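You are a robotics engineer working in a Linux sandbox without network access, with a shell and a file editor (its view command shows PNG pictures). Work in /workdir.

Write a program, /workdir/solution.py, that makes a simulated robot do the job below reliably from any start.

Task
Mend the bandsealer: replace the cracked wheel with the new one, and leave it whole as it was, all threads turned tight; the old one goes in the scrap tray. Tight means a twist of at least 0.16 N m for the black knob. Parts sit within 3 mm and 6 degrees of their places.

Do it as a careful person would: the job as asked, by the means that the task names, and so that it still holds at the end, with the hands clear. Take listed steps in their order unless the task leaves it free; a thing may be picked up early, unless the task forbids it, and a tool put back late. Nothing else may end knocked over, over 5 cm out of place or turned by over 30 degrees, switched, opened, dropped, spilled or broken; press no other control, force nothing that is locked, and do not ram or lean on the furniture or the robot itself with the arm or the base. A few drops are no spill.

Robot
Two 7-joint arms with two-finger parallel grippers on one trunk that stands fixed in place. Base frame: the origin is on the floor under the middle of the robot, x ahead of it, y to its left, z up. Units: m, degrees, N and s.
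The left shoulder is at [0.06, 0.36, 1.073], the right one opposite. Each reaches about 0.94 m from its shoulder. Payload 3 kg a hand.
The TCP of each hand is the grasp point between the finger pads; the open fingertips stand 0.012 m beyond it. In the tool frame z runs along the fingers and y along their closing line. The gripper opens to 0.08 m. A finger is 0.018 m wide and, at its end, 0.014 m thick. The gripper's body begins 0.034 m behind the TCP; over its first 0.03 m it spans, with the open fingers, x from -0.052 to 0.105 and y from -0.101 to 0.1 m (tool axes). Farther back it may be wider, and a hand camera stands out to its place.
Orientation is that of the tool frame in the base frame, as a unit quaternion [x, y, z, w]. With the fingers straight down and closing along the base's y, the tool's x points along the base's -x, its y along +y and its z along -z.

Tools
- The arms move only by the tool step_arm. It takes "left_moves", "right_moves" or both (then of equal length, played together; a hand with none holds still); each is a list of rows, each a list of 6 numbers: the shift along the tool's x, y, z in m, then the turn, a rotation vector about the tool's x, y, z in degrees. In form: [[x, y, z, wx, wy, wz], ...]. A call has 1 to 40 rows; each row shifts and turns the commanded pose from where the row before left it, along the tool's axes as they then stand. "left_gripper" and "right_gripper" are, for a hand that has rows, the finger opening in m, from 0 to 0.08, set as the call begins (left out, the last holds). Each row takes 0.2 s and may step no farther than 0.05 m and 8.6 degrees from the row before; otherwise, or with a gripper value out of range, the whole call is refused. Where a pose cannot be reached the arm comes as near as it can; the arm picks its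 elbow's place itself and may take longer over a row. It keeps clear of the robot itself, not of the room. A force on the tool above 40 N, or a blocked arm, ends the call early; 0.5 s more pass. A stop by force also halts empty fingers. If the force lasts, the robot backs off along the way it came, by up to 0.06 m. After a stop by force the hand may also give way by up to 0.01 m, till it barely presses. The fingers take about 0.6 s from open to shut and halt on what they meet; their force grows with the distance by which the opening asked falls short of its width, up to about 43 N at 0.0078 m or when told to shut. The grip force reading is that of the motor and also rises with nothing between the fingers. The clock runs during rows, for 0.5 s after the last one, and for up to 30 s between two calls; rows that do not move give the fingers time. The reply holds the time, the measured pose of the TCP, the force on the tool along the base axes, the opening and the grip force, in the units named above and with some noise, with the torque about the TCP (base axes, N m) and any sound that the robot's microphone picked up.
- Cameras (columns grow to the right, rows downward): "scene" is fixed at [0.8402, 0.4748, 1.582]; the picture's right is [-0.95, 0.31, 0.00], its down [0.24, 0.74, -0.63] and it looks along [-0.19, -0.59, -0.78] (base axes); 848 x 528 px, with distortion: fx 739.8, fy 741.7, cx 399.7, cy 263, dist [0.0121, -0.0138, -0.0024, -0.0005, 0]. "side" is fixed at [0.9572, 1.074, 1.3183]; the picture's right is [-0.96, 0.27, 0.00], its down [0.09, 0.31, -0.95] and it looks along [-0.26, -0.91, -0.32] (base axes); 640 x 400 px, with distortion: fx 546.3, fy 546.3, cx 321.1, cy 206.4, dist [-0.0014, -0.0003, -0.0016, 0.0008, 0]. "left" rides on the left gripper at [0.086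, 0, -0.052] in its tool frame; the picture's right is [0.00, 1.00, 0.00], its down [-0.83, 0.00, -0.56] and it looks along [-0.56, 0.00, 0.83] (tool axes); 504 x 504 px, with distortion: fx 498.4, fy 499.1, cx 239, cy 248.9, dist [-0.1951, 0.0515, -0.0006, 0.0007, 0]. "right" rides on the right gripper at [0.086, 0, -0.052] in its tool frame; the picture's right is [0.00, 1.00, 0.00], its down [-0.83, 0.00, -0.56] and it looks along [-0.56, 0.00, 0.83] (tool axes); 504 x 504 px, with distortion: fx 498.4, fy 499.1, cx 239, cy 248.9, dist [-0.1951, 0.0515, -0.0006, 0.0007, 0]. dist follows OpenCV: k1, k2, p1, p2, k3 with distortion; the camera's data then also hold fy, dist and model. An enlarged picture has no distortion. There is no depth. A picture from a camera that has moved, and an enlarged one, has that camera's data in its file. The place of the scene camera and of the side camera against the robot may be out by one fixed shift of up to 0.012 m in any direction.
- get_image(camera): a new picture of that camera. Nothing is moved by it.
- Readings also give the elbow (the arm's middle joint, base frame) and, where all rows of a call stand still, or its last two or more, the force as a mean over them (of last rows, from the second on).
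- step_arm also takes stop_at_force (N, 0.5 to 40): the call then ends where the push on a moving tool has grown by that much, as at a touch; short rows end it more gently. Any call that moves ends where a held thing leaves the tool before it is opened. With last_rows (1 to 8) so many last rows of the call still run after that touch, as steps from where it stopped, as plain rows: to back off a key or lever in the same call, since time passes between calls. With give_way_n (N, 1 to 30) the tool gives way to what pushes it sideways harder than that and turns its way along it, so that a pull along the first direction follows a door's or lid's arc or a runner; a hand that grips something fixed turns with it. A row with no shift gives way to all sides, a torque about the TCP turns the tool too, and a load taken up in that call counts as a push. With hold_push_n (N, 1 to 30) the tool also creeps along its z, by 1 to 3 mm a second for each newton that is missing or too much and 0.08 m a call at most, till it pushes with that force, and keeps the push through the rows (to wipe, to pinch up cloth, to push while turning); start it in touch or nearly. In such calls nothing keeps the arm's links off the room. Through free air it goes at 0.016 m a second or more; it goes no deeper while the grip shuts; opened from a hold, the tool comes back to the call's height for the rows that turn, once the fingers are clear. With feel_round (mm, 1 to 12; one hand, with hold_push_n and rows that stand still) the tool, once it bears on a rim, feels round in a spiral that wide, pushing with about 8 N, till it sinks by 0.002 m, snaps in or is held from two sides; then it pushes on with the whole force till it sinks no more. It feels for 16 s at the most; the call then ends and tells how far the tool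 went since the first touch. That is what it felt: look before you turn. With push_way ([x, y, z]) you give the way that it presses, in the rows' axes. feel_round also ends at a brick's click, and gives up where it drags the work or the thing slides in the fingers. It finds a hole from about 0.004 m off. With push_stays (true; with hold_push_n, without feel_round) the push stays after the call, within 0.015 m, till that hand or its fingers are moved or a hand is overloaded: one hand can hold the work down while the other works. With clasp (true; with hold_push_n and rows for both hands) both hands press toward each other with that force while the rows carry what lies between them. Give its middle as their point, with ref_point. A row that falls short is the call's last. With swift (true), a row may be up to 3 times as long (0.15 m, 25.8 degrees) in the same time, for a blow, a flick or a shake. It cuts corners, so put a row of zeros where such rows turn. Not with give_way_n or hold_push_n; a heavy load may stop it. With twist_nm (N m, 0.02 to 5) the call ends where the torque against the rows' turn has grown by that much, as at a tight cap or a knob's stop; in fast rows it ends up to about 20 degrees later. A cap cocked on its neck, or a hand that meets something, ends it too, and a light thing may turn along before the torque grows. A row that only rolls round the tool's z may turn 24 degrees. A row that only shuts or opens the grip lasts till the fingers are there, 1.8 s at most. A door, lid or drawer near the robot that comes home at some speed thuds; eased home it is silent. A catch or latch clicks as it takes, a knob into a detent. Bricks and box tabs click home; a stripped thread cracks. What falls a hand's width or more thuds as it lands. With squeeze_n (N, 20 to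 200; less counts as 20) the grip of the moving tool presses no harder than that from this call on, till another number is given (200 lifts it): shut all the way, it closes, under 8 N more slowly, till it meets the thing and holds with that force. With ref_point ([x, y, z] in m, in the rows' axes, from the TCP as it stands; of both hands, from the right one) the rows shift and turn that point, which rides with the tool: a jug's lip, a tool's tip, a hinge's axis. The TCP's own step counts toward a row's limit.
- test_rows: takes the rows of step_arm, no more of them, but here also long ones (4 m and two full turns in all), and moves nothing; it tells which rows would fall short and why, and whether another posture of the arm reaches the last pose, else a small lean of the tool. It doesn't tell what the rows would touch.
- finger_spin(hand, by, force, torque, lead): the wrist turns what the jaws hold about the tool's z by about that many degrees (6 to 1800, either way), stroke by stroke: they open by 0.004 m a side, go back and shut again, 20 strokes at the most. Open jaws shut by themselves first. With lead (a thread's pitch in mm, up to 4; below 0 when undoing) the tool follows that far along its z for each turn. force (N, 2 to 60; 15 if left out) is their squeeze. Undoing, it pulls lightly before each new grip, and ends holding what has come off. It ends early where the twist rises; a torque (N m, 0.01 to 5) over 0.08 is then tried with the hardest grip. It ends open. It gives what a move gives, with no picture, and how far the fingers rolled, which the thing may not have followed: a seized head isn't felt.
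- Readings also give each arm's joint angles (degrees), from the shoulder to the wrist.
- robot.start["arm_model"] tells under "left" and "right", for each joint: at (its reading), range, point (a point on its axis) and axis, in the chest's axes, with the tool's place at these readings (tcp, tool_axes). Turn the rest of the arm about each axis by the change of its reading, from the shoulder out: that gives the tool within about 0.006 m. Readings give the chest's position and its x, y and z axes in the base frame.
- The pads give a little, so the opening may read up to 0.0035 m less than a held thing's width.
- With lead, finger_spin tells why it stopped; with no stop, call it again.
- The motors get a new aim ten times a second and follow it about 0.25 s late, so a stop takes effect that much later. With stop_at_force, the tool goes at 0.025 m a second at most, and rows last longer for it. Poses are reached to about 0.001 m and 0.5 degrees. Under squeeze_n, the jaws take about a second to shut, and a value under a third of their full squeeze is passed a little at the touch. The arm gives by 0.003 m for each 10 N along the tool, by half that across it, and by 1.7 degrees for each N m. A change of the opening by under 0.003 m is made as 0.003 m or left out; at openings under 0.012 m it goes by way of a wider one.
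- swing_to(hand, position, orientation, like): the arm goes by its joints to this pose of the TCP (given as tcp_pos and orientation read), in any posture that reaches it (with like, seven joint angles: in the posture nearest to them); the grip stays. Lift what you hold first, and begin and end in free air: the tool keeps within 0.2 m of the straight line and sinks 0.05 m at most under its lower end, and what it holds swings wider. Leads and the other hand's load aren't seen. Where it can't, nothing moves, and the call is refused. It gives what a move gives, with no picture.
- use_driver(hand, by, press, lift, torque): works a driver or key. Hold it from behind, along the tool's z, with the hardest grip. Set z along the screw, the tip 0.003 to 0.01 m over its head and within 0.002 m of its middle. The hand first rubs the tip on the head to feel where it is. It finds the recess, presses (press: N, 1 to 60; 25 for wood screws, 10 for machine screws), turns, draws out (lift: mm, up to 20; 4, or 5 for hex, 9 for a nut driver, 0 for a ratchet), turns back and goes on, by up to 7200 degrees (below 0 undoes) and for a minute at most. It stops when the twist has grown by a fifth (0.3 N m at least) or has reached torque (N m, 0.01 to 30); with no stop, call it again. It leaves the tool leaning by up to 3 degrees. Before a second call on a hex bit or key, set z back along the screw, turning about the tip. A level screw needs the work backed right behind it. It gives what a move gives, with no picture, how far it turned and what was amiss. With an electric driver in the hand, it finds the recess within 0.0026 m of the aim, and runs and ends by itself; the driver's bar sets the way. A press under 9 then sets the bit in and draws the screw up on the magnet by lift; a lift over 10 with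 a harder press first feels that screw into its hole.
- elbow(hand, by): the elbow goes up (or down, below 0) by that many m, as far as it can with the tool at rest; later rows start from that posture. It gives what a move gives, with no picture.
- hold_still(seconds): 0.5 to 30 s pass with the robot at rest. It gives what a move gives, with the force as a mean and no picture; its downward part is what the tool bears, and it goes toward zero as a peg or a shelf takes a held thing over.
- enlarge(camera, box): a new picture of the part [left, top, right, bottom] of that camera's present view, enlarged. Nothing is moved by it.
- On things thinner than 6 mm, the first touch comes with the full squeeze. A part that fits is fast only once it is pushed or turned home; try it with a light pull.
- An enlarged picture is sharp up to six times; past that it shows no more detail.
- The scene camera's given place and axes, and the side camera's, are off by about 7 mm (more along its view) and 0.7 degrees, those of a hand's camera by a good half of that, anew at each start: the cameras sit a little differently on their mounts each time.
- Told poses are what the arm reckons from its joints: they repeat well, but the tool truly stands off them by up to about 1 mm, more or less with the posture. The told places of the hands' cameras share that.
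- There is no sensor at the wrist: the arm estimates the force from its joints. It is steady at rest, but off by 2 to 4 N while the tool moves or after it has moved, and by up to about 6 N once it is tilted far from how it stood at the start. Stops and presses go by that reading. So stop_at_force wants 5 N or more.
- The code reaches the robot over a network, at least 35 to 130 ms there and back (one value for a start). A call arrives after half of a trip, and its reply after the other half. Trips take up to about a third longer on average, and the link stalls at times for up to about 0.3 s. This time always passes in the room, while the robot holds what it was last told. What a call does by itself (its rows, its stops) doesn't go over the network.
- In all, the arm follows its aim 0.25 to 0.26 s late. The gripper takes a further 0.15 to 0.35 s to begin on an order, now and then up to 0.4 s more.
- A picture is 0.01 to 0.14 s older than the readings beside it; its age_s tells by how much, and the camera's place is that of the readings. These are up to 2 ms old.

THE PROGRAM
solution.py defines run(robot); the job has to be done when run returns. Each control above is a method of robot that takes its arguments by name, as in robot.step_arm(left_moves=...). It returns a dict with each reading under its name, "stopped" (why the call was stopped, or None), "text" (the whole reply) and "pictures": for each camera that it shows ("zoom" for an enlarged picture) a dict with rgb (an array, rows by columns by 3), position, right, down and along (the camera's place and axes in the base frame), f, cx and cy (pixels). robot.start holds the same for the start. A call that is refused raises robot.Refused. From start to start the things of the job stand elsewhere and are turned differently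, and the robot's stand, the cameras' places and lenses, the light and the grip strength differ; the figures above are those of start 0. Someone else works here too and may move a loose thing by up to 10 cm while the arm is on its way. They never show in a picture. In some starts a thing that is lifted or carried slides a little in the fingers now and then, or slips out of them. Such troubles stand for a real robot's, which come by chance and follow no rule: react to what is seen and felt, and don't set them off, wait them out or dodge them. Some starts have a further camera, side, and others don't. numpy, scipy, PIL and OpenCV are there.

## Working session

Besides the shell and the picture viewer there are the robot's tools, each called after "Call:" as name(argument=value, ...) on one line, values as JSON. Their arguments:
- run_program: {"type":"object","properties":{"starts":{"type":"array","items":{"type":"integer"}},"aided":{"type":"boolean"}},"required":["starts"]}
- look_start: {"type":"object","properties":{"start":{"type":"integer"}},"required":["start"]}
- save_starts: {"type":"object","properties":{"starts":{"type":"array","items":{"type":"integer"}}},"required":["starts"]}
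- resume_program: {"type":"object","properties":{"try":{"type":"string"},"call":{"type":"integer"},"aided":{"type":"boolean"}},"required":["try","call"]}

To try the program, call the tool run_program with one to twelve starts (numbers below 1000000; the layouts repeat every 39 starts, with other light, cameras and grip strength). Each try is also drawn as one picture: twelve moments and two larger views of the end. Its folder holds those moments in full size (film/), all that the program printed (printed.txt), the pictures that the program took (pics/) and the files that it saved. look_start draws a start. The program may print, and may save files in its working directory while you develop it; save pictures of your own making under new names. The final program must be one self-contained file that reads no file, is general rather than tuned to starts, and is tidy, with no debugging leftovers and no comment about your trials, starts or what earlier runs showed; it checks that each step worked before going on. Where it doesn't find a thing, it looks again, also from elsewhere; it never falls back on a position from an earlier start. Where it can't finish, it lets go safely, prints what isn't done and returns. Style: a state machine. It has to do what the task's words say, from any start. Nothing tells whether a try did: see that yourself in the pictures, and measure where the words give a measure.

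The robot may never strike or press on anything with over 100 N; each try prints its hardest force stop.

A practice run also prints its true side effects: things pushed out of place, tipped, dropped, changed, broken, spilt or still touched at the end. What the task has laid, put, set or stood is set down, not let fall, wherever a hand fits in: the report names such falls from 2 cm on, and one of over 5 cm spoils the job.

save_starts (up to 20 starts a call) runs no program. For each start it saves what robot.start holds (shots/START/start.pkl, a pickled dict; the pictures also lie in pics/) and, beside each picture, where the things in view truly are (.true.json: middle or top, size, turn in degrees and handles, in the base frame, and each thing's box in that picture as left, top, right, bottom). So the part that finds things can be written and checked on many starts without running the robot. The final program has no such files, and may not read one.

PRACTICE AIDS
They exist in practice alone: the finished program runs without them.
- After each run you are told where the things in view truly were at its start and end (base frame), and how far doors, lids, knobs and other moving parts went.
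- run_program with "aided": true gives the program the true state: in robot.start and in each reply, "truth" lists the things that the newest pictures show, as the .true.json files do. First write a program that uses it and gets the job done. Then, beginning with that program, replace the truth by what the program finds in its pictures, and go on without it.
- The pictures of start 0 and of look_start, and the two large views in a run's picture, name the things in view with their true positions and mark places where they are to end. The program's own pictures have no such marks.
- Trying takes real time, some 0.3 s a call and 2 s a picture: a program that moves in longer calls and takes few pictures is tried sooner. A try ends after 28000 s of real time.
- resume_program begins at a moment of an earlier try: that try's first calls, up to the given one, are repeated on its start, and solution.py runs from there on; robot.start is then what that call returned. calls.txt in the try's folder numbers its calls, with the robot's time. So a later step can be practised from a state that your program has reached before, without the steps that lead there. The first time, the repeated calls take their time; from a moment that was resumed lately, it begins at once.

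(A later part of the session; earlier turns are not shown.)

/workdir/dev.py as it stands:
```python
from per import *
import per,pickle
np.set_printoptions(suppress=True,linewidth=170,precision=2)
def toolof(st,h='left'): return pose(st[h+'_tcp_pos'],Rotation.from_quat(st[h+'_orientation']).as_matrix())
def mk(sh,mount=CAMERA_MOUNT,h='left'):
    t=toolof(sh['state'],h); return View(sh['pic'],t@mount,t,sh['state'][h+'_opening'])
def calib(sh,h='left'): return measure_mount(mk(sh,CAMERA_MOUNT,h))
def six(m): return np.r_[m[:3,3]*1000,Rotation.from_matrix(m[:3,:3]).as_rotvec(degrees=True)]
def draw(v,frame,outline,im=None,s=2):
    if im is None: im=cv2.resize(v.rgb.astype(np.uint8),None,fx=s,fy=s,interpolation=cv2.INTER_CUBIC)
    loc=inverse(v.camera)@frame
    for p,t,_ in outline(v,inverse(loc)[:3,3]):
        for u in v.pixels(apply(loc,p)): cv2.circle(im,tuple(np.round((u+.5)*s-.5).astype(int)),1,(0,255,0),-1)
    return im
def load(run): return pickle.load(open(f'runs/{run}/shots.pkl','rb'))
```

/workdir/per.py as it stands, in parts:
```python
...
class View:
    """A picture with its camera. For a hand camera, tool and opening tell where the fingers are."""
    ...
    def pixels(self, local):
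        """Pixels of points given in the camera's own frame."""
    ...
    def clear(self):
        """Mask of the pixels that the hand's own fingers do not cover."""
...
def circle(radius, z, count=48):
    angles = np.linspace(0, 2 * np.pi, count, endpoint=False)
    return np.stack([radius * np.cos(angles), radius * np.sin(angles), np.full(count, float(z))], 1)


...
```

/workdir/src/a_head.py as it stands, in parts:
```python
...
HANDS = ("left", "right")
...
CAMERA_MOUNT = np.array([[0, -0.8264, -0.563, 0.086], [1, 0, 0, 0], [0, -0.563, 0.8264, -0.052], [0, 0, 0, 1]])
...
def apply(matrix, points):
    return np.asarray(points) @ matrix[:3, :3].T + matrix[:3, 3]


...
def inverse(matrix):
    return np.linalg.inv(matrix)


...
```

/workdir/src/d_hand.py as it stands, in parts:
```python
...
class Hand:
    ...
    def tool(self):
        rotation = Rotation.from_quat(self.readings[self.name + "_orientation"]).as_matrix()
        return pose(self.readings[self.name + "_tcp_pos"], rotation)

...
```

Call:
run_program(starts=[26,10,2,23], aided=true)

```text
start 26: the program ran to its end; ended at 17 s after 21 calls; force stops 0; side effects: none; picture: runs/008_start26/film.png
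truly, at the start (base frame, m): new wheel middle [0.923, 0.259, 0.752], turned -105.0 degrees; black knob middle [0.588, 0.134, 0.846], turned -135.0 degrees; cracked wheel middle [0.588, 0.134, 0.824], turned -135.0 degrees; band scrap top [0.548, -0.071, 0.744], turned -155.0 degrees; band sealer leaflet middle [0.804, -0.118, 0.873], turned -141.0 degrees; scrap tray middle [0.548, -0.071, 0.755], turned -155.0 degrees
truly, at the end (base frame, m): new wheel middle [0.923, 0.259, 0.752], turned -105.0 degrees; black knob middle [0.588, 0.134, 0.846], turned -135.0 degrees; cracked wheel middle [0.588, 0.134, 0.824], turned -135.0 degrees; band scrap top [0.548, -0.071, 0.744], turned -155.0 degrees; scrap tray middle [0.548, -0.071, 0.755], turned -155.0 degrees; band sealer leaflet middle [0.804, -0.118, 0.873], turned -141.0 degrees
True 16.9 ['stopped', 'text', 'taken', 'truth', 'pictures']
{'stopped': None, 'text': 'every row is in reach', 'every row is in reach': '', 'truth': [{'name': 'new wheel', 'centre': [0.923, 0.259, 0.752], 'size': [0.052, 0.052, 0.024], 'yaw': -105.0, 'tilt': 0, 'foot_top_z': [0.74, 0.764]}, {'name': 'black knob', 'centre': [0.588, 0.134, 0.846], 'size': [0.03, 0.03, 0.02], 'yaw': -135.0, 'tilt': 0, 'foot_top_z': [0.836, 0.856]}, {'name': 'cracked wheel', 'centre': [0.588, 0.134, 0.824], 'size': [0.052, 0.052, 0.024], 'yaw': -135.0, 'tilt': 0, 'foot_top_z': [0.812, 0.836]}, {'name': 'band scrap', 'top': [0.548, -0.071, 0.744], 'size': [0.104, 0.124], 'yaw': -155.0}, {'name': 'scrap tray', 'centre': [0.548, -0.071, 0.755], 'size': [0.11, 0.13, 0.03], 'yaw': -155.0, 'tilt': 0, 'foot_top_z': [0.74, 0.77]}, {'name': 'band sealer leaflet', 'centre': [0.804, -0.118, 0.873], 'size': [0.42, 0.193, 0.265], 'yaw': -141.0, 'tilt': 0, 'foot_top_z':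 [0.74, 1.005]}], 'pictures': {}}
{'stopped': None, 'text': 'left hand would fall short: row 1 (row 1: the arm is stretched; short by 0.346 m and 0.0 degrees; no clear posture reaches the last pose from here)', 'left hand would fall short': 'row 1 (row 1: the arm is stretched; short by 0.346 m and 0.0 degrees; no clear posture reaches the last pose from here)', 'truth': [{'name': 'new wheel', 'centre': [0.923, 0.259, 0.752], 'size': [0.052, 0.052, 0.024], 'yaw': -105.0, 'tilt': 0, 'foot_top_z': [0.74, 0.764]}, {'name': 'black knob', 'centre': [0.588, 0.134, 0.846], 'size': [0.03, 0.03, 0.02], 'yaw': -135.0, 'tilt': 0, 'foot_top_z': [0.836, 0.856]}, {'name': 'cracked wheel', 'centre': [0.588, 0.134, 0.824], 'size': [0.052, 0.052, 0.024], 'yaw': -135.0, 'tilt': 0, 'foot_top_z': [0.812, 0.836]}, {'name': 'band scrap', 'top': [0.548, -0.071, 0.744], 'size': [0.104, 0.124], 'yaw': -155.0}, {'name': 'scrap tray', 'centre': [0.548, -0.071, 0.755], 'size': [0.11, 0.13, 0.03], 'yaw': -155.0, 'tilt': 0, 'foot_top_z': [0.74, 0.77]}, {'name': 'band sealer leaflet', 'centre': [0.804, -0.118, 0.873], 'size': [0.42, 0.193, 0.265], 'yaw': -141.0, 'tilt': 0, 'foot_top_z': [0.74, 1.005]}], 'pictures': {}}

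start 10: the program ran to its end; ended at 18 s after 21 calls; force stops 0; side effects: none; picture: runs/008_start10/film.png
truly, at the start (base frame, m): new wheel middle [0.942, 0.271, 0.752], turned -172.0 degrees; black knob middle [0.658, 0.063, 0.846], turned -135.0 degrees; cracked wheel middle [0.658, 0.063, 0.824], turned -135.0 degrees; band scrap top [0.598, -0.185, 0.744], turned -136.0 degrees; scrap tray middle [0.598, -0.185, 0.755], turned -136.0 degrees; band sealer leaflet middle [0.954, -0.153, 0.873], turned -127.0 degrees
truly, at the end (base frame, m): new wheel middle [0.942, 0.271, 0.752], turned -172.0 degrees; black knob middle [0.658, 0.063, 0.846], turned -135.0 degrees; cracked wheel middle [0.658, 0.063, 0.824], turned -135.0 degrees; band scrap top [0.598, -0.185, 0.744], turned -136.0 degrees; scrap tray middle [0.598, -0.185, 0.755], turned -136.0 degrees
True 17.3 ['stopped', 'text', 'taken', 'truth', 'pictures']
{'stopped': None, 'text': 'every row is in reach', 'every row is in reach': '', 'truth': [{'name': 'new wheel', 'centre': [0.942, 0.271, 0.752], 'size': [0.052, 0.052, 0.024], 'yaw': -172.0, 'tilt': 0, 'foot_top_z': [0.74, 0.764]}, {'name': 'black knob', 'centre': [0.658, 0.063, 0.846], 'size': [0.03, 0.03, 0.02], 'yaw': -135.0, 'tilt': 0, 'foot_top_z': [0.836, 0.856]}, {'name': 'cracked wheel', 'centre': [0.658, 0.063, 0.824], 'size': [0.052, 0.052, 0.024], 'yaw': -135.0, 'tilt': 0, 'foot_top_z': [0.812, 0.836]}, {'name': 'band scrap', 'top': [0.598, -0.185, 0.744], 'size': [0.104, 0.124], 'yaw': -136.0}, {'name': 'scrap tray', 'centre': [0.598, -0.185, 0.755], 'size': [0.11, 0.13, 0.03], 'yaw': -136.0, 'tilt': 0, 'foot_top_z': [0.74, 0.77]}], 'pictures': {}}
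{'stopped': None, 'text': 'left hand would fall short: row 1 (row 1: the arm is stretched; short by 0.442 m and 0.0 degrees; no clear posture reaches the last pose from here)', 'left hand would fall short': 'row 1 (row 1: the arm is stretched; short by 0.442 m and 0.0 degrees; no clear posture reaches the last pose from here)', 'truth': [{'name': 'new wheel', 'centre': [0.942, 0.271, 0.752], 'size': [0.052, 0.052, 0.024], 'yaw': -172.0, 'tilt': 0, 'foot_top_z': [0.74, 0.764]}, {'name': 'black knob', 'centre': [0.658, 0.063, 0.846], 'size': [0.03, 0.03, 0.02], 'yaw': -135.0, 'tilt': 0, 'foot_top_z': [0.836, 0.856]}, {'name': 'cracked wheel', 'centre': [0.658, 0.063, 0.824], 'size': [0.052, 0.052, 0.024], 'yaw': -135.0, 'tilt': 0, 'foot_top_z': [0.812, 0.836]}, {'name': 'band scrap', 'top': [0.598, -0.185, 0.744], 'size': [0.104, 0.124], 'yaw': -136.0}, {'name': 'scrap tray', 'centre': [0.598, -0.185, 0.755], 'size': [0.11, 0.13, 0.03], 'yaw': -136.0, 'tilt': 0, 'foot_top_z': [0.74, 0.77]}], 'pictures': {}}

start 2: the program ran to its end; ended at 18 s after 21 calls; force stops 0; side effects: none; picture: runs/008_start2/film.png
truly, at the start (base frame, m): new wheel middle [0.813, -0.384, 0.752], turned 31.0 degrees; black knob middle [0.66, -0.171, 0.846], turned 180.0 degrees; cracked wheel middle [0.66, -0.171, 0.824], turned -180.0 degrees; band scrap top [0.481, -0.346, 0.744], turned -148.0 degrees; scrap tray middle [0.481, -0.346, 0.755], turned -148.0 degrees; band sealer leaflet middle [0.717, -0.567, 0.873], turned 178.0 degrees
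truly, at the end (base frame, m): new wheel middle [0.813, -0.384, 0.752], turned 31.0 degrees; black knob middle [0.66, -0.171, 0.846], turned 180.0 degrees; cracked wheel middle [0.66, -0.171, 0.824], turned -180.0 degrees; band scrap top [0.481, -0.346, 0.744], turned -148.0 degrees; scrap tray middle [0.481, -0.346, 0.755], turned -148.0 degrees; band sealer leaflet middle [0.717, -0.567, 0.873], turned 178.0 degrees
True 17.4 ['stopped', 'text', 'taken', 'truth', 'pictures']
{'stopped': None, 'text': 'every row is in reach', 'every row is in reach': '', 'truth': [{'name': 'new wheel', 'centre': [0.813, -0.384, 0.752], 'size': [0.052, 0.052, 0.024], 'yaw': 31.0, 'tilt': 0, 'foot_top_z': [0.74, 0.764]}, {'name': 'black knob', 'centre': [0.66, -0.171, 0.846], 'size': [0.03, 0.03, 0.02], 'yaw': 180.0, 'tilt': 0, 'foot_top_z': [0.836, 0.856]}, {'name': 'cracked wheel', 'centre': [0.66, -0.171, 0.824], 'size': [0.052, 0.052, 0.024], 'yaw': -180.0, 'tilt': 0, 'foot_top_z': [0.812, 0.836]}, {'name': 'band scrap', 'top': [0.481, -0.346, 0.744], 'size': [0.104, 0.124], 'yaw': -148.0}, {'name': 'scrap tray', 'centre': [0.481, -0.346, 0.755], 'size': [0.11, 0.13, 0.03], 'yaw': -148.0, 'tilt': 0, 'foot_top_z': [0.74, 0.77]}, {'name': 'band sealer leaflet', 'centre': [0.717, -0.567, 0.873], 'size': [0.42, 0.193, 0.265], 'yaw': 178.0, 'tilt': 0, 'foot_top_z': [0.74, 1.005]}], 'pictures': {}}
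{'stopped': None, 'text': 'right hand would fall short: row 1 (row 1: the arm is stretched; short by 0.226 m and 0.0 degrees; no clear posture reaches the last pose from here)', 'right hand would fall short': 'row 1 (row 1: the arm is stretched; short by 0.226 m and 0.0 degrees; no clear posture reaches the last pose from here)', 'truth': [{'name': 'new wheel', 'centre': [0.813, -0.384, 0.752], 'size': [0.052, 0.052, 0.024], 'yaw': 31.0, 'tilt': 0, 'foot_top_z': [0.74, 0.764]}, {'name': 'black knob', 'centre': [0.66, -0.171, 0.846], 'size': [0.03, 0.03, 0.02], 'yaw': 180.0, 'tilt': 0, 'foot_top_z': [0.836, 0.856]}, {'name': 'cracked wheel', 'centre': [0.66, -0.171, 0.824], 'size': [0.052, 0.052, 0.024], 'yaw': -180.0, 'tilt': 0, 'foot_top_z': [0.812, 0.836]}, {'name': 'band scrap', 'top': [0.481, -0.346, 0.744], 'size': [0.104, 0.124], 'yaw': -148.0}, {'name': 'scrap tray', 'centre': [0.481, -0.346, 0.755], 'size': [0.11, 0.13, 0.03], 'yaw': -148.0, 'tilt': 0, 'foot_top_z': [0.74, 0.77]}, {'name': 'band sealer leaflet', 'centre': [0.717, -0.567, 0.873], 'size': [0.42, 0.193, 0.265], 'yaw': 178.0, 'tilt': 0, 'foot_top_z': [0.74, 1.005]}], 'pictures': {}}

start 23: the program ran to its end; ended at 17 s after 21 calls; force stops 0; side effects: none; picture: runs/008_start23/film.png
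truly, at the start (base frame, m): new wheel middle [0.897, 0.281, 0.752], turned 176.0 degrees; black knob middle [0.623, 0.099, 0.846], turned -135.0 degrees; cracked wheel middle [0.623, 0.099, 0.824], turned -135.0 degrees; band scrap top [0.508, -0.043, 0.744], turned -108.0 degrees; scrap tray middle [0.508, -0.043, 0.755], turned -108.0 degrees; band sealer leaflet middle [0.89, -0.02, 0.873], turned -146.0 degrees
truly, at the end (base frame, m): new wheel middle [0.897, 0.281, 0.752], turned 176.0 degrees; black knob middle [0.623, 0.099, 0.846], turned -135.0 degrees; cracked wheel middle [0.623, 0.099, 0.824], turned -135.0 degrees; band scrap top [0.508, -0.043, 0.744], turned -108.0 degrees; scrap tray middle [0.508, -0.043, 0.755], turned -108.0 degrees; band sealer leaflet middle [0.89, -0.02, 0.873], turned -146.0 degrees
True 16.7 ['stopped', 'text', 'taken', 'truth', 'pictures']
{'stopped': None, 'text': 'every row is in reach', 'every row is in reach': '', 'truth': [{'name': 'new wheel', 'centre': [0.897, 0.281, 0.752], 'size': [0.052, 0.052, 0.024], 'yaw': 176.0, 'tilt': 0, 'foot_top_z': [0.74, 0.764]}, {'name': 'black knob', 'centre': [0.623, 0.099, 0.846], 'size': [0.03, 0.03, 0.02], 'yaw': -135.0, 'tilt': 0, 'foot_top_z': [0.836, 0.856]}, {'name': 'cracked wheel', 'centre': [0.623, 0.099, 0.824], 'size': [0.052, 0.052, 0.024], 'yaw': -135.0, 'tilt': 0, 'foot_top_z': [0.812, 0.836]}, {'name': 'band scrap', 'top': [0.508, -0.043, 0.744], 'size': [0.104, 0.124], 'yaw': -108.0}, {'name': 'scrap tray', 'centre': [0.508, -0.043, 0.755], 'size': [0.11, 0.13, 0.03], 'yaw': -108.0, 'tilt': 0, 'foot_top_z': [0.74, 0.77]}, {'name': 'band sealer leaflet', 'centre': [0.89, -0.02, 0.873], 'size': [0.42, 0.193, 0.265], 'yaw': -146.0, 'tilt': 0, 'foot_top_z':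 [0.74, 1.005]}], 'pictures': {}}
{'stopped': None, 'text': 'left hand would fall short: row 1 (row 1: the arm is stretched; short by 0.394 m and 0.0 degrees; no clear posture reaches the last pose from here)', 'left hand would fall short': 'row 1 (row 1: the arm is stretched; short by 0.394 m and 0.0 degrees; no clear posture reaches the last pose from here)', 'truth': [{'name': 'new wheel', 'centre': [0.897, 0.281, 0.752], 'size': [0.052, 0.052, 0.024], 'yaw': 176.0, 'tilt': 0, 'foot_top_z': [0.74, 0.764]}, {'name': 'black knob', 'centre': [0.623, 0.099, 0.846], 'size': [0.03, 0.03, 0.02], 'yaw': -135.0, 'tilt': 0, 'foot_top_z': [0.836, 0.856]}, {'name': 'cracked wheel', 'centre': [0.623, 0.099, 0.824], 'size': [0.052, 0.052, 0.024], 'yaw': -135.0, 'tilt': 0, 'foot_top_z': [0.812, 0.836]}, {'name': 'band scrap', 'top': [0.508, -0.043, 0.744], 'size': [0.104, 0.124], 'yaw': -108.0}, {'name': 'scrap tray', 'centre': [0.508, -0.043, 0.755], 'size': [0.11, 0.13, 0.03], 'yaw': -108.0, 'tilt': 0, 'foot_top_z': [0.74, 0.77]}, {'name': 'band sealer leaflet', 'centre': [0.89, -0.02, 0.873], 'size': [0.42, 0.193, 0.265], 'yaw': -146.0, 'tilt': 0, 'foot_top_z': [0.74, 1.005]}], 'pictures': {}}
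```

```bash
cd /workdir; cat src/a_head.py src/b_view.py src/c_fit.py > per.py; cat > t8.py <<'E'
from dev import *
import time,sys
def rays(self,step):
    u,v=np.meshgrid(np.arange(0,self.size[0],step),np.arange(0,self.size[1],step))
    K=np.array([[self.focal[0],0,self.middle[0]],[0,self.focal[1],self.middle[1]],[0,0,1]])
    xy=cv2.undistortPoints(np.dstack([u,v]).reshape(-1,1,2).astype(float),K,self.dist).reshape(*u.shape,2)
    return np.dstack([xy,np.ones(u.shape)]).astype(np.float32)
def detail(v):
    im=np.log(v.balanced+0.1)
    l=im.mean(2);c=2*(im[...,0]-im[...,1])
    im=np.dstack([l,c])
    d=cv2.GaussianBlur(im,(0,0),1.2)-cv2.GaussianBlur(im,(0,0),4)
    return np.dstack([d/np.sqrt(cv2.GaussianBlur((d**2).sum(2),(0,0),4)+0.005**2)[...,None],cv2.erode(v.clear.astype(np.uint8),np.ones((13,13)))]).astype(np.float32)
def sweep(views):
    first,others=views[0],views[1:]
    R=rays(first,2);D=[detail(v) for v in views];ref=D[0][::2,::2]
    near=np.arange(0.7,7.5,0.06,dtype=np.float32)
    costs=[]
    rel=[(inverse(v.camera)@first.camera).astype(np.float32) for v in others]
    RR=[R@m[:3,:3].T for m in rel]
    for k in near:
        cs=[]
        for v,d,m,r in zip(others,D[1:],rel,RR):
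            uv=v.pixels(r+m[:3,3]*k).astype(np.float32)
            w=cv2.remap(d,uv,None,cv2.INTER_LINEAR)
            cs.append(cv2.blur(np.where(w[...,2]>.99,((w-ref)[...,:2]**2).sum(2),1.0).astype(np.float32),(5,5)))
        costs.append(np.mean(cs,0))
    costs=np.array(costs);best=costs.argmin(0);low=costs.min(0)
    idx=np.arange(len(near))[:,None,None]
    second=np.where(abs(idx-best)>3,costs,9).min(0)
    good=(low<0.4*second)&(second>0.25)&(ref[...,2]>0)
    # speckle
    b=np.where(good,best,-99).astype(np.int16);cv2.filterSpeckles(b,-99,25,1);good=b>=0
    i=np.clip(best,1,len(near)-2)
    a,c,e=(np.take_along_axis(costs,(i+j)[None],0)[0] for j in (-1,0,1))
    inv=near[i]+0.06*np.clip(0.5*(a-e)/(a-2*c+e+1e-9),-.5,.5)
    P=apply(first.camera,R/inv[...,None])
    return P,good
if __name__=='__main__':
  rows=[]
  for st in (26,10,2,23):
    d=pickle.load(open(f'runs/008_start{st}/stereo.pkl','rb'));ims=[];top=np.zeros((504,504,3),np.uint8)
    for name,G in d['groups']:
        V=[View(g['pic'],g['tool']@d['mount'],g['tool'],g['opening']) for g in G]
        t=time.time();P,good=sweep(V[:3]);print(time.time()-t,good.sum())
        h=P[...,2]-.74
        col=cv2.applyColorMap(np.clip(h/.2*255,0,255).astype(np.uint8),cv2.COLORMAP_JET);col[h<-.015]=(255,0,255)
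        im=V[0].rgb[::2,::2,::-1].astype(np.uint8).copy();im[good]=col[good];ims.append(cv2.resize(im,(504,504),interpolation=0))
        q=apply(inverse(d['K']),P[good&(h>.015)]);cc=col[good&(h>.015)];o=np.argsort(q[:,2])
        for p,c in zip(q[o],cc[o]):
            x,y=int(p[0]*500+300),int(350-p[1]*500)
            if 0<=x<504 and 0<=y<504: top[y,x]=c
    n=apply(inverse(d['K']),d['N']);cv2.circle(top,(int(n[0]*500+300),int(350-n[1]*500)),13,(0,0,255));cv2.rectangle(top,(300-76,350-51),(344,369),(255,255,255))
    rows.append(np.hstack(ims+[top]))
  cv2.imwrite('v/a.jpg',np.vstack(rows),[1,92])
E
python3 t8.py
```

```text
2.025132894515991 7764
1.8505768775939941 12375
1.8491582870483398 9534
2.1349740028381348 10334
1.9981417655944824 11342
2.2242586612701416 8122
2.148068428039551 8545
2.2893905639648438 14166
```

View /workdir/v/a.jpg

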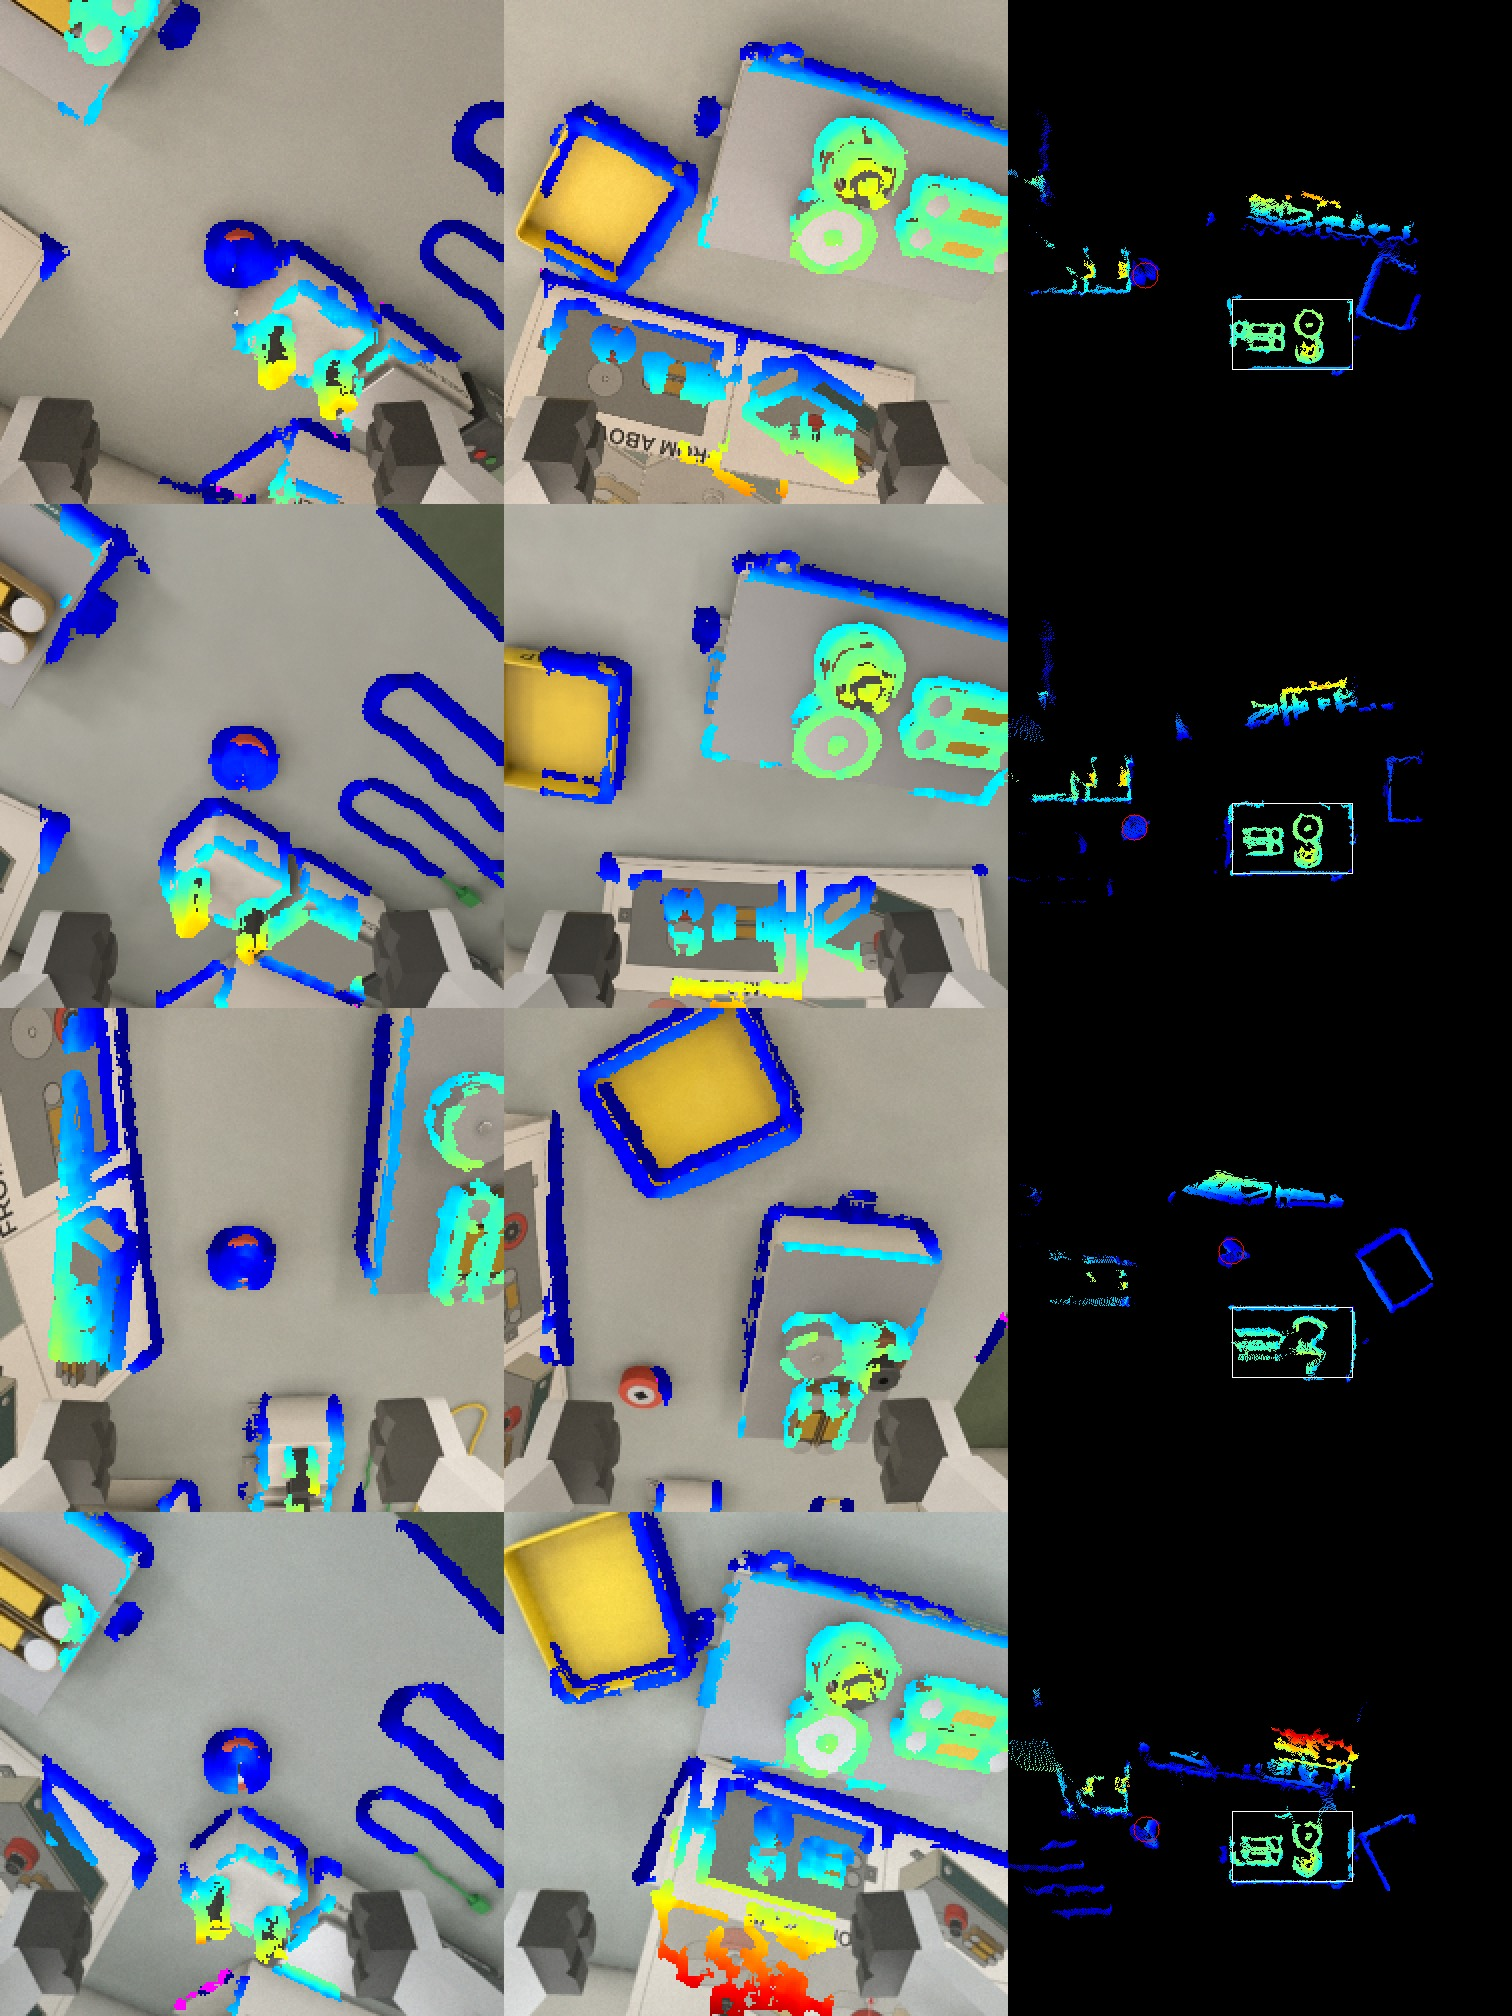

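```bash
cd /workdir; cat > t9.py <<'E'
from t8 import *
A=[]
for i in range(40):
    s=pickle.load(open(f'shots/{i}/start.pkl','rb'))
    for h in HANDS:
        v=View(s['pictures'][h]);A.append(six(inverse(CAMERA_MOUNT)@inverse(toolof(s,h))@v.camera))
A=np.array(A);print(A.mean(0),A.std(0),abs(A).max(0))
for st in (26,10,2,23):
    d=pickle.load(open(f'runs/008_start{st}/stereo.pkl','rb'))
    for name,G in d['groups']:
        print(st,name,[g['pic']['age_s'] for g in G],[six(inverse(G[0]['tool'])@g['tool']).round(1).tolist() for g in G[1:]])
        V=[View(g['pic']) for g in G]
        for v,g in zip(V,G): v.tool=v.camera@inverse(CAMERA_MOUNT);v.camera=v.tool@d['mount'];v.opening=g['opening']
        V2=[View(g['pic'],g['tool']@d['mount'],g['tool'],g['opening']) for g in G]
        for W in ([V[i] for i in (0,1,2)],[V[i] for i in (1,2,3)],V2[:3]):
            P,good=sweep(W);h=P[...,2][good]-.74
            hist,e=np.histogram(h,np.arange(-.04,.05,.002));print('   ',good.sum(),'bench',round(e[hist.argmax()]+.001,3),end='')
        print()
E
python3 t9.py
```

```text
[ 0.04 -0.5  -0.04  0.03 -0.    0.01] [0.53 0.58 0.66 0.06 0.05 0.07] [1.2  2.8  3.59 0.23 0.12 0.19]
26 N [0.025, 0.047, 0.022, 0.02] [[-0.8, 41.2, 2.2, 0.1, -0.0, 0.0], [35.9, -0.4, -19.1, -0.0, -0.3, 0.0], [0.1, -40.1, 1.4, -0.1, 0.0, 0.1]]
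    7958 bench 0.003    7538 bench -0.001    7764 bench 0.003
26 K [0.017, 0.023, 0.038, 0.02] [[0.3, 38.3, -0.9, 0.2, 0.8, -0.0], [35.5, 0.1, -19.6, -0.1, 0.4, 0.4], [0.8, -41.5, -1.1, 0.2, 0.4, 0.3]]
    13235 bench 0.025    13361 bench 0.009    12375 bench 0.039
10 N [0.016, 0.023, 0.034, 0.018] [[-0.7, 40.7, 1.3, 0.1, -0.0, 0.0], [34.3, 0.2, -19.3, -0.6, -0.2, -0.6], [-0.4, -39.1, 0.2, -0.0, -0.1, -0.2]]
    9482 bench 0.001    9330 bench 0.003    9534 bench 0.013
10 K [0.034, 0.033, 0.045, 0.034] [[0.9, 39.6, -1.6, 0.8, -0.2, -0.4], [35.2, 0.0, -21.7, 0.1, 0.1, 0.0], [0.1, -40.7, -1.7, 0.5, 0.2, -0.5]]
    10557 bench 0.047    9795 bench 0.003    10334 bench 0.013
2 N [0.028, 0.039, 0.046, 0.017] [[-2.0, 42.2, 1.7, -0.1, 0.0, 0.6], [33.5, 2.2, -19.1, 0.3, 0.1, 0.1], [-0.3, -38.9, 0.2, 0.3, 0.3, 0.1]]
    11893 bench 0.003    10431 bench 0.003    11342 bench 0.003
2 K [0.029, 0.023, 0.03, 0.014] [[0.0, 38.5, -0.8, -0.1, 0.1, 0.1], [34.7, -1.1, -20.5, -0.2, -0.1, -0.6], [-0.1, -41.0, 0.2, -0.1, 0.5, -0.1]]
    8792 bench 0.003    8700 bench 0.005    8122 bench 0.003
23 N [0.046, 0.048, 0.032, 0.027] [[0.2, 40.6, 0.1, -0.0, -0.7, 0.0], [35.0, 0.4, -18.0, -0.1, -0.1, -0.1], [0.2, -39.2, 0.0, -0.1, 0.0, -0.1]]
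    8943 bench 0.011    8887 bench 0.005    8545 bench 0.019
23 K [0.047, 0.047, 0.032, 0.027] [[0.8, 40.5, 1.1, 0.2, -0.1, 0.5], [36.6, 0.4, -20.2, 0.2, -0.1, -0.2], [1.0, -39.9, -0.5, 0.2, 0.3, 0.4]]
    15174 bench 0.007    13590 bench 0.007    14166 bench 0.031
```

```bash
cd /workdir; cat > t9.py <<'E'
from t8 import *
for st in (26,10,2,23):
    d=pickle.load(open(f'runs/008_start{st}/stereo.pkl','rb'))
    A=np.array([six(inverse(CAMERA_MOUNT)@inverse(g['tool'])@View(g['pic']).camera) for n,G in d['groups'] for g in G]);print(st,A.mean(0),A.std(0),six(inverse(CAMERA_MOUNT)@d['mount']))
for i in range(40):
    s=pickle.load(open(f'shots/{i}/start.pkl','rb'))
    a=[six(inverse(CAMERA_MOUNT)@inverse(toolof(s,h))@View(s['pictures'][h]).camera) for h in HANDS]
    if i<14 or abs(np.array(a)).max()>1.5:print(i,*a)
E
python3 t9.py
```

```text
26 [ 0.06 -1.41 -0.18  0.12 -0.09  0.04] [0.29 0.16 0.34 0.03 0.04 0.07] [ 1.38 -1.   -3.73  0.   -0.   -0.38]
10 [-0.04 -1.53  0.01  0.2  -0.05 -0.13] [0.24 0.22 0.35 0.04 0.07 0.03] [-0.99 -4.06 -8.05  0.    0.    0.19]
2 [ 0.25  0.32 -0.05  0.05  0.09  0.15] [0.23 0.17 0.29 0.04 0.04 0.03] [-0.41 -1.08 -9.99  0.   -0.    0.41]
23 [ 0.27 -1.35  0.    0.06 -0.02 -0.03] [0.21 0.19 0.31 0.07 0.04 0.04] [ 5.22  2.04 -9.5   0.    0.    0.09]
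0 [ 0.7  -0.8  -0.06 -0.01  0.04  0.08] [-0.2  -0.82 -0.92  0.01  0.01  0.08]
1 [-0.7  -1.12  3.59 -0.05 -0.05 -0.07] [-0.5   0.03 -0.22 -0.05 -0.04 -0.06]
2 [-0.8  -0.42  0.08  0.05  0.08  0.18] [ 0.2   0.17  0.11 -0.03  0.08  0.19]
3 [-0.53 -0.4   0.58  0.    0.    0.08] [ 0.48  0.24 -0.17  0.09  0.11  0.02]
4 [-0.4  -0.8  -0.06 -0.02  0.06  0.  ] [-0.2   0.1  -0.33 -0.09  0.06 -0.05]
5 [-0.43 -0.28  0.41  0.11 -0.02  0.04] [ 0.5   0.03 -0.22  0.09  0.04 -0.05]
6 [ 0.    0.24  1.25 -0.03 -0.06 -0.08] [ 0.7  -0.35 -0.72 -0.05 -0.07 -0.04]
7 [ 0.6  -0.72 -0.01 -0.03  0.05 -0.06] [-0.7  -0.55 -0.62 -0.02  0.04 -0.07]
8 [ 0.37 -0.09  0.67  0.   -0.07  0.04] [ 0.4  -0.77 -0.65  0.06 -0.02 -0.02]
9 [ 0.4  -0.35  0.69 -0.02 -0.05  0.03] [ 0.52 -0.7  -0.75  0.03 -0.07  0.04]
10 [ 0.4  -1.63 -0.27  0.23 -0.07 -0.05] [-0.53 -0.5  -0.34  0.19 -0.06 -0.03]
11 [ 0.97  0.11  0.56  0.05 -0.06  0.  ] [ 0.23 -0.82 -0.92  0.04 -0.01 -0.08]
12 [ 0.67 -0.5   0.38  0.04 -0.04 -0.  ] [ 0.1  -0.8  -0.42  0.04 -0.03 -0.03]
13 [-0.73 -1.03 -0.09  0.01  0.03  0.11] [-0.03  0.28 -0.05 -0.    0.    0.08]
14 [-0.4  -1.69 -0.18  0.02  0.02 -0.05] [-0.67  0.09 -0.3   0.07  0.05 -0.12]
23 [ 0.35 -0.94 -0.04  0.09  0.01  0.05] [-0.52 -2.8  -0.69  0.06 -0.01 -0.02]
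25 [-0.4  -1.69  0.18 -0.05 -0.01 -0.06] [-0.53  0.28 -0.05 -0.02 -0.03  0.  ]
34 [ 1.   -0.24  1.77  0.12  0.02  0.03] [ 0.   -0.95 -0.92  0.02  0.03 -0.05]
```

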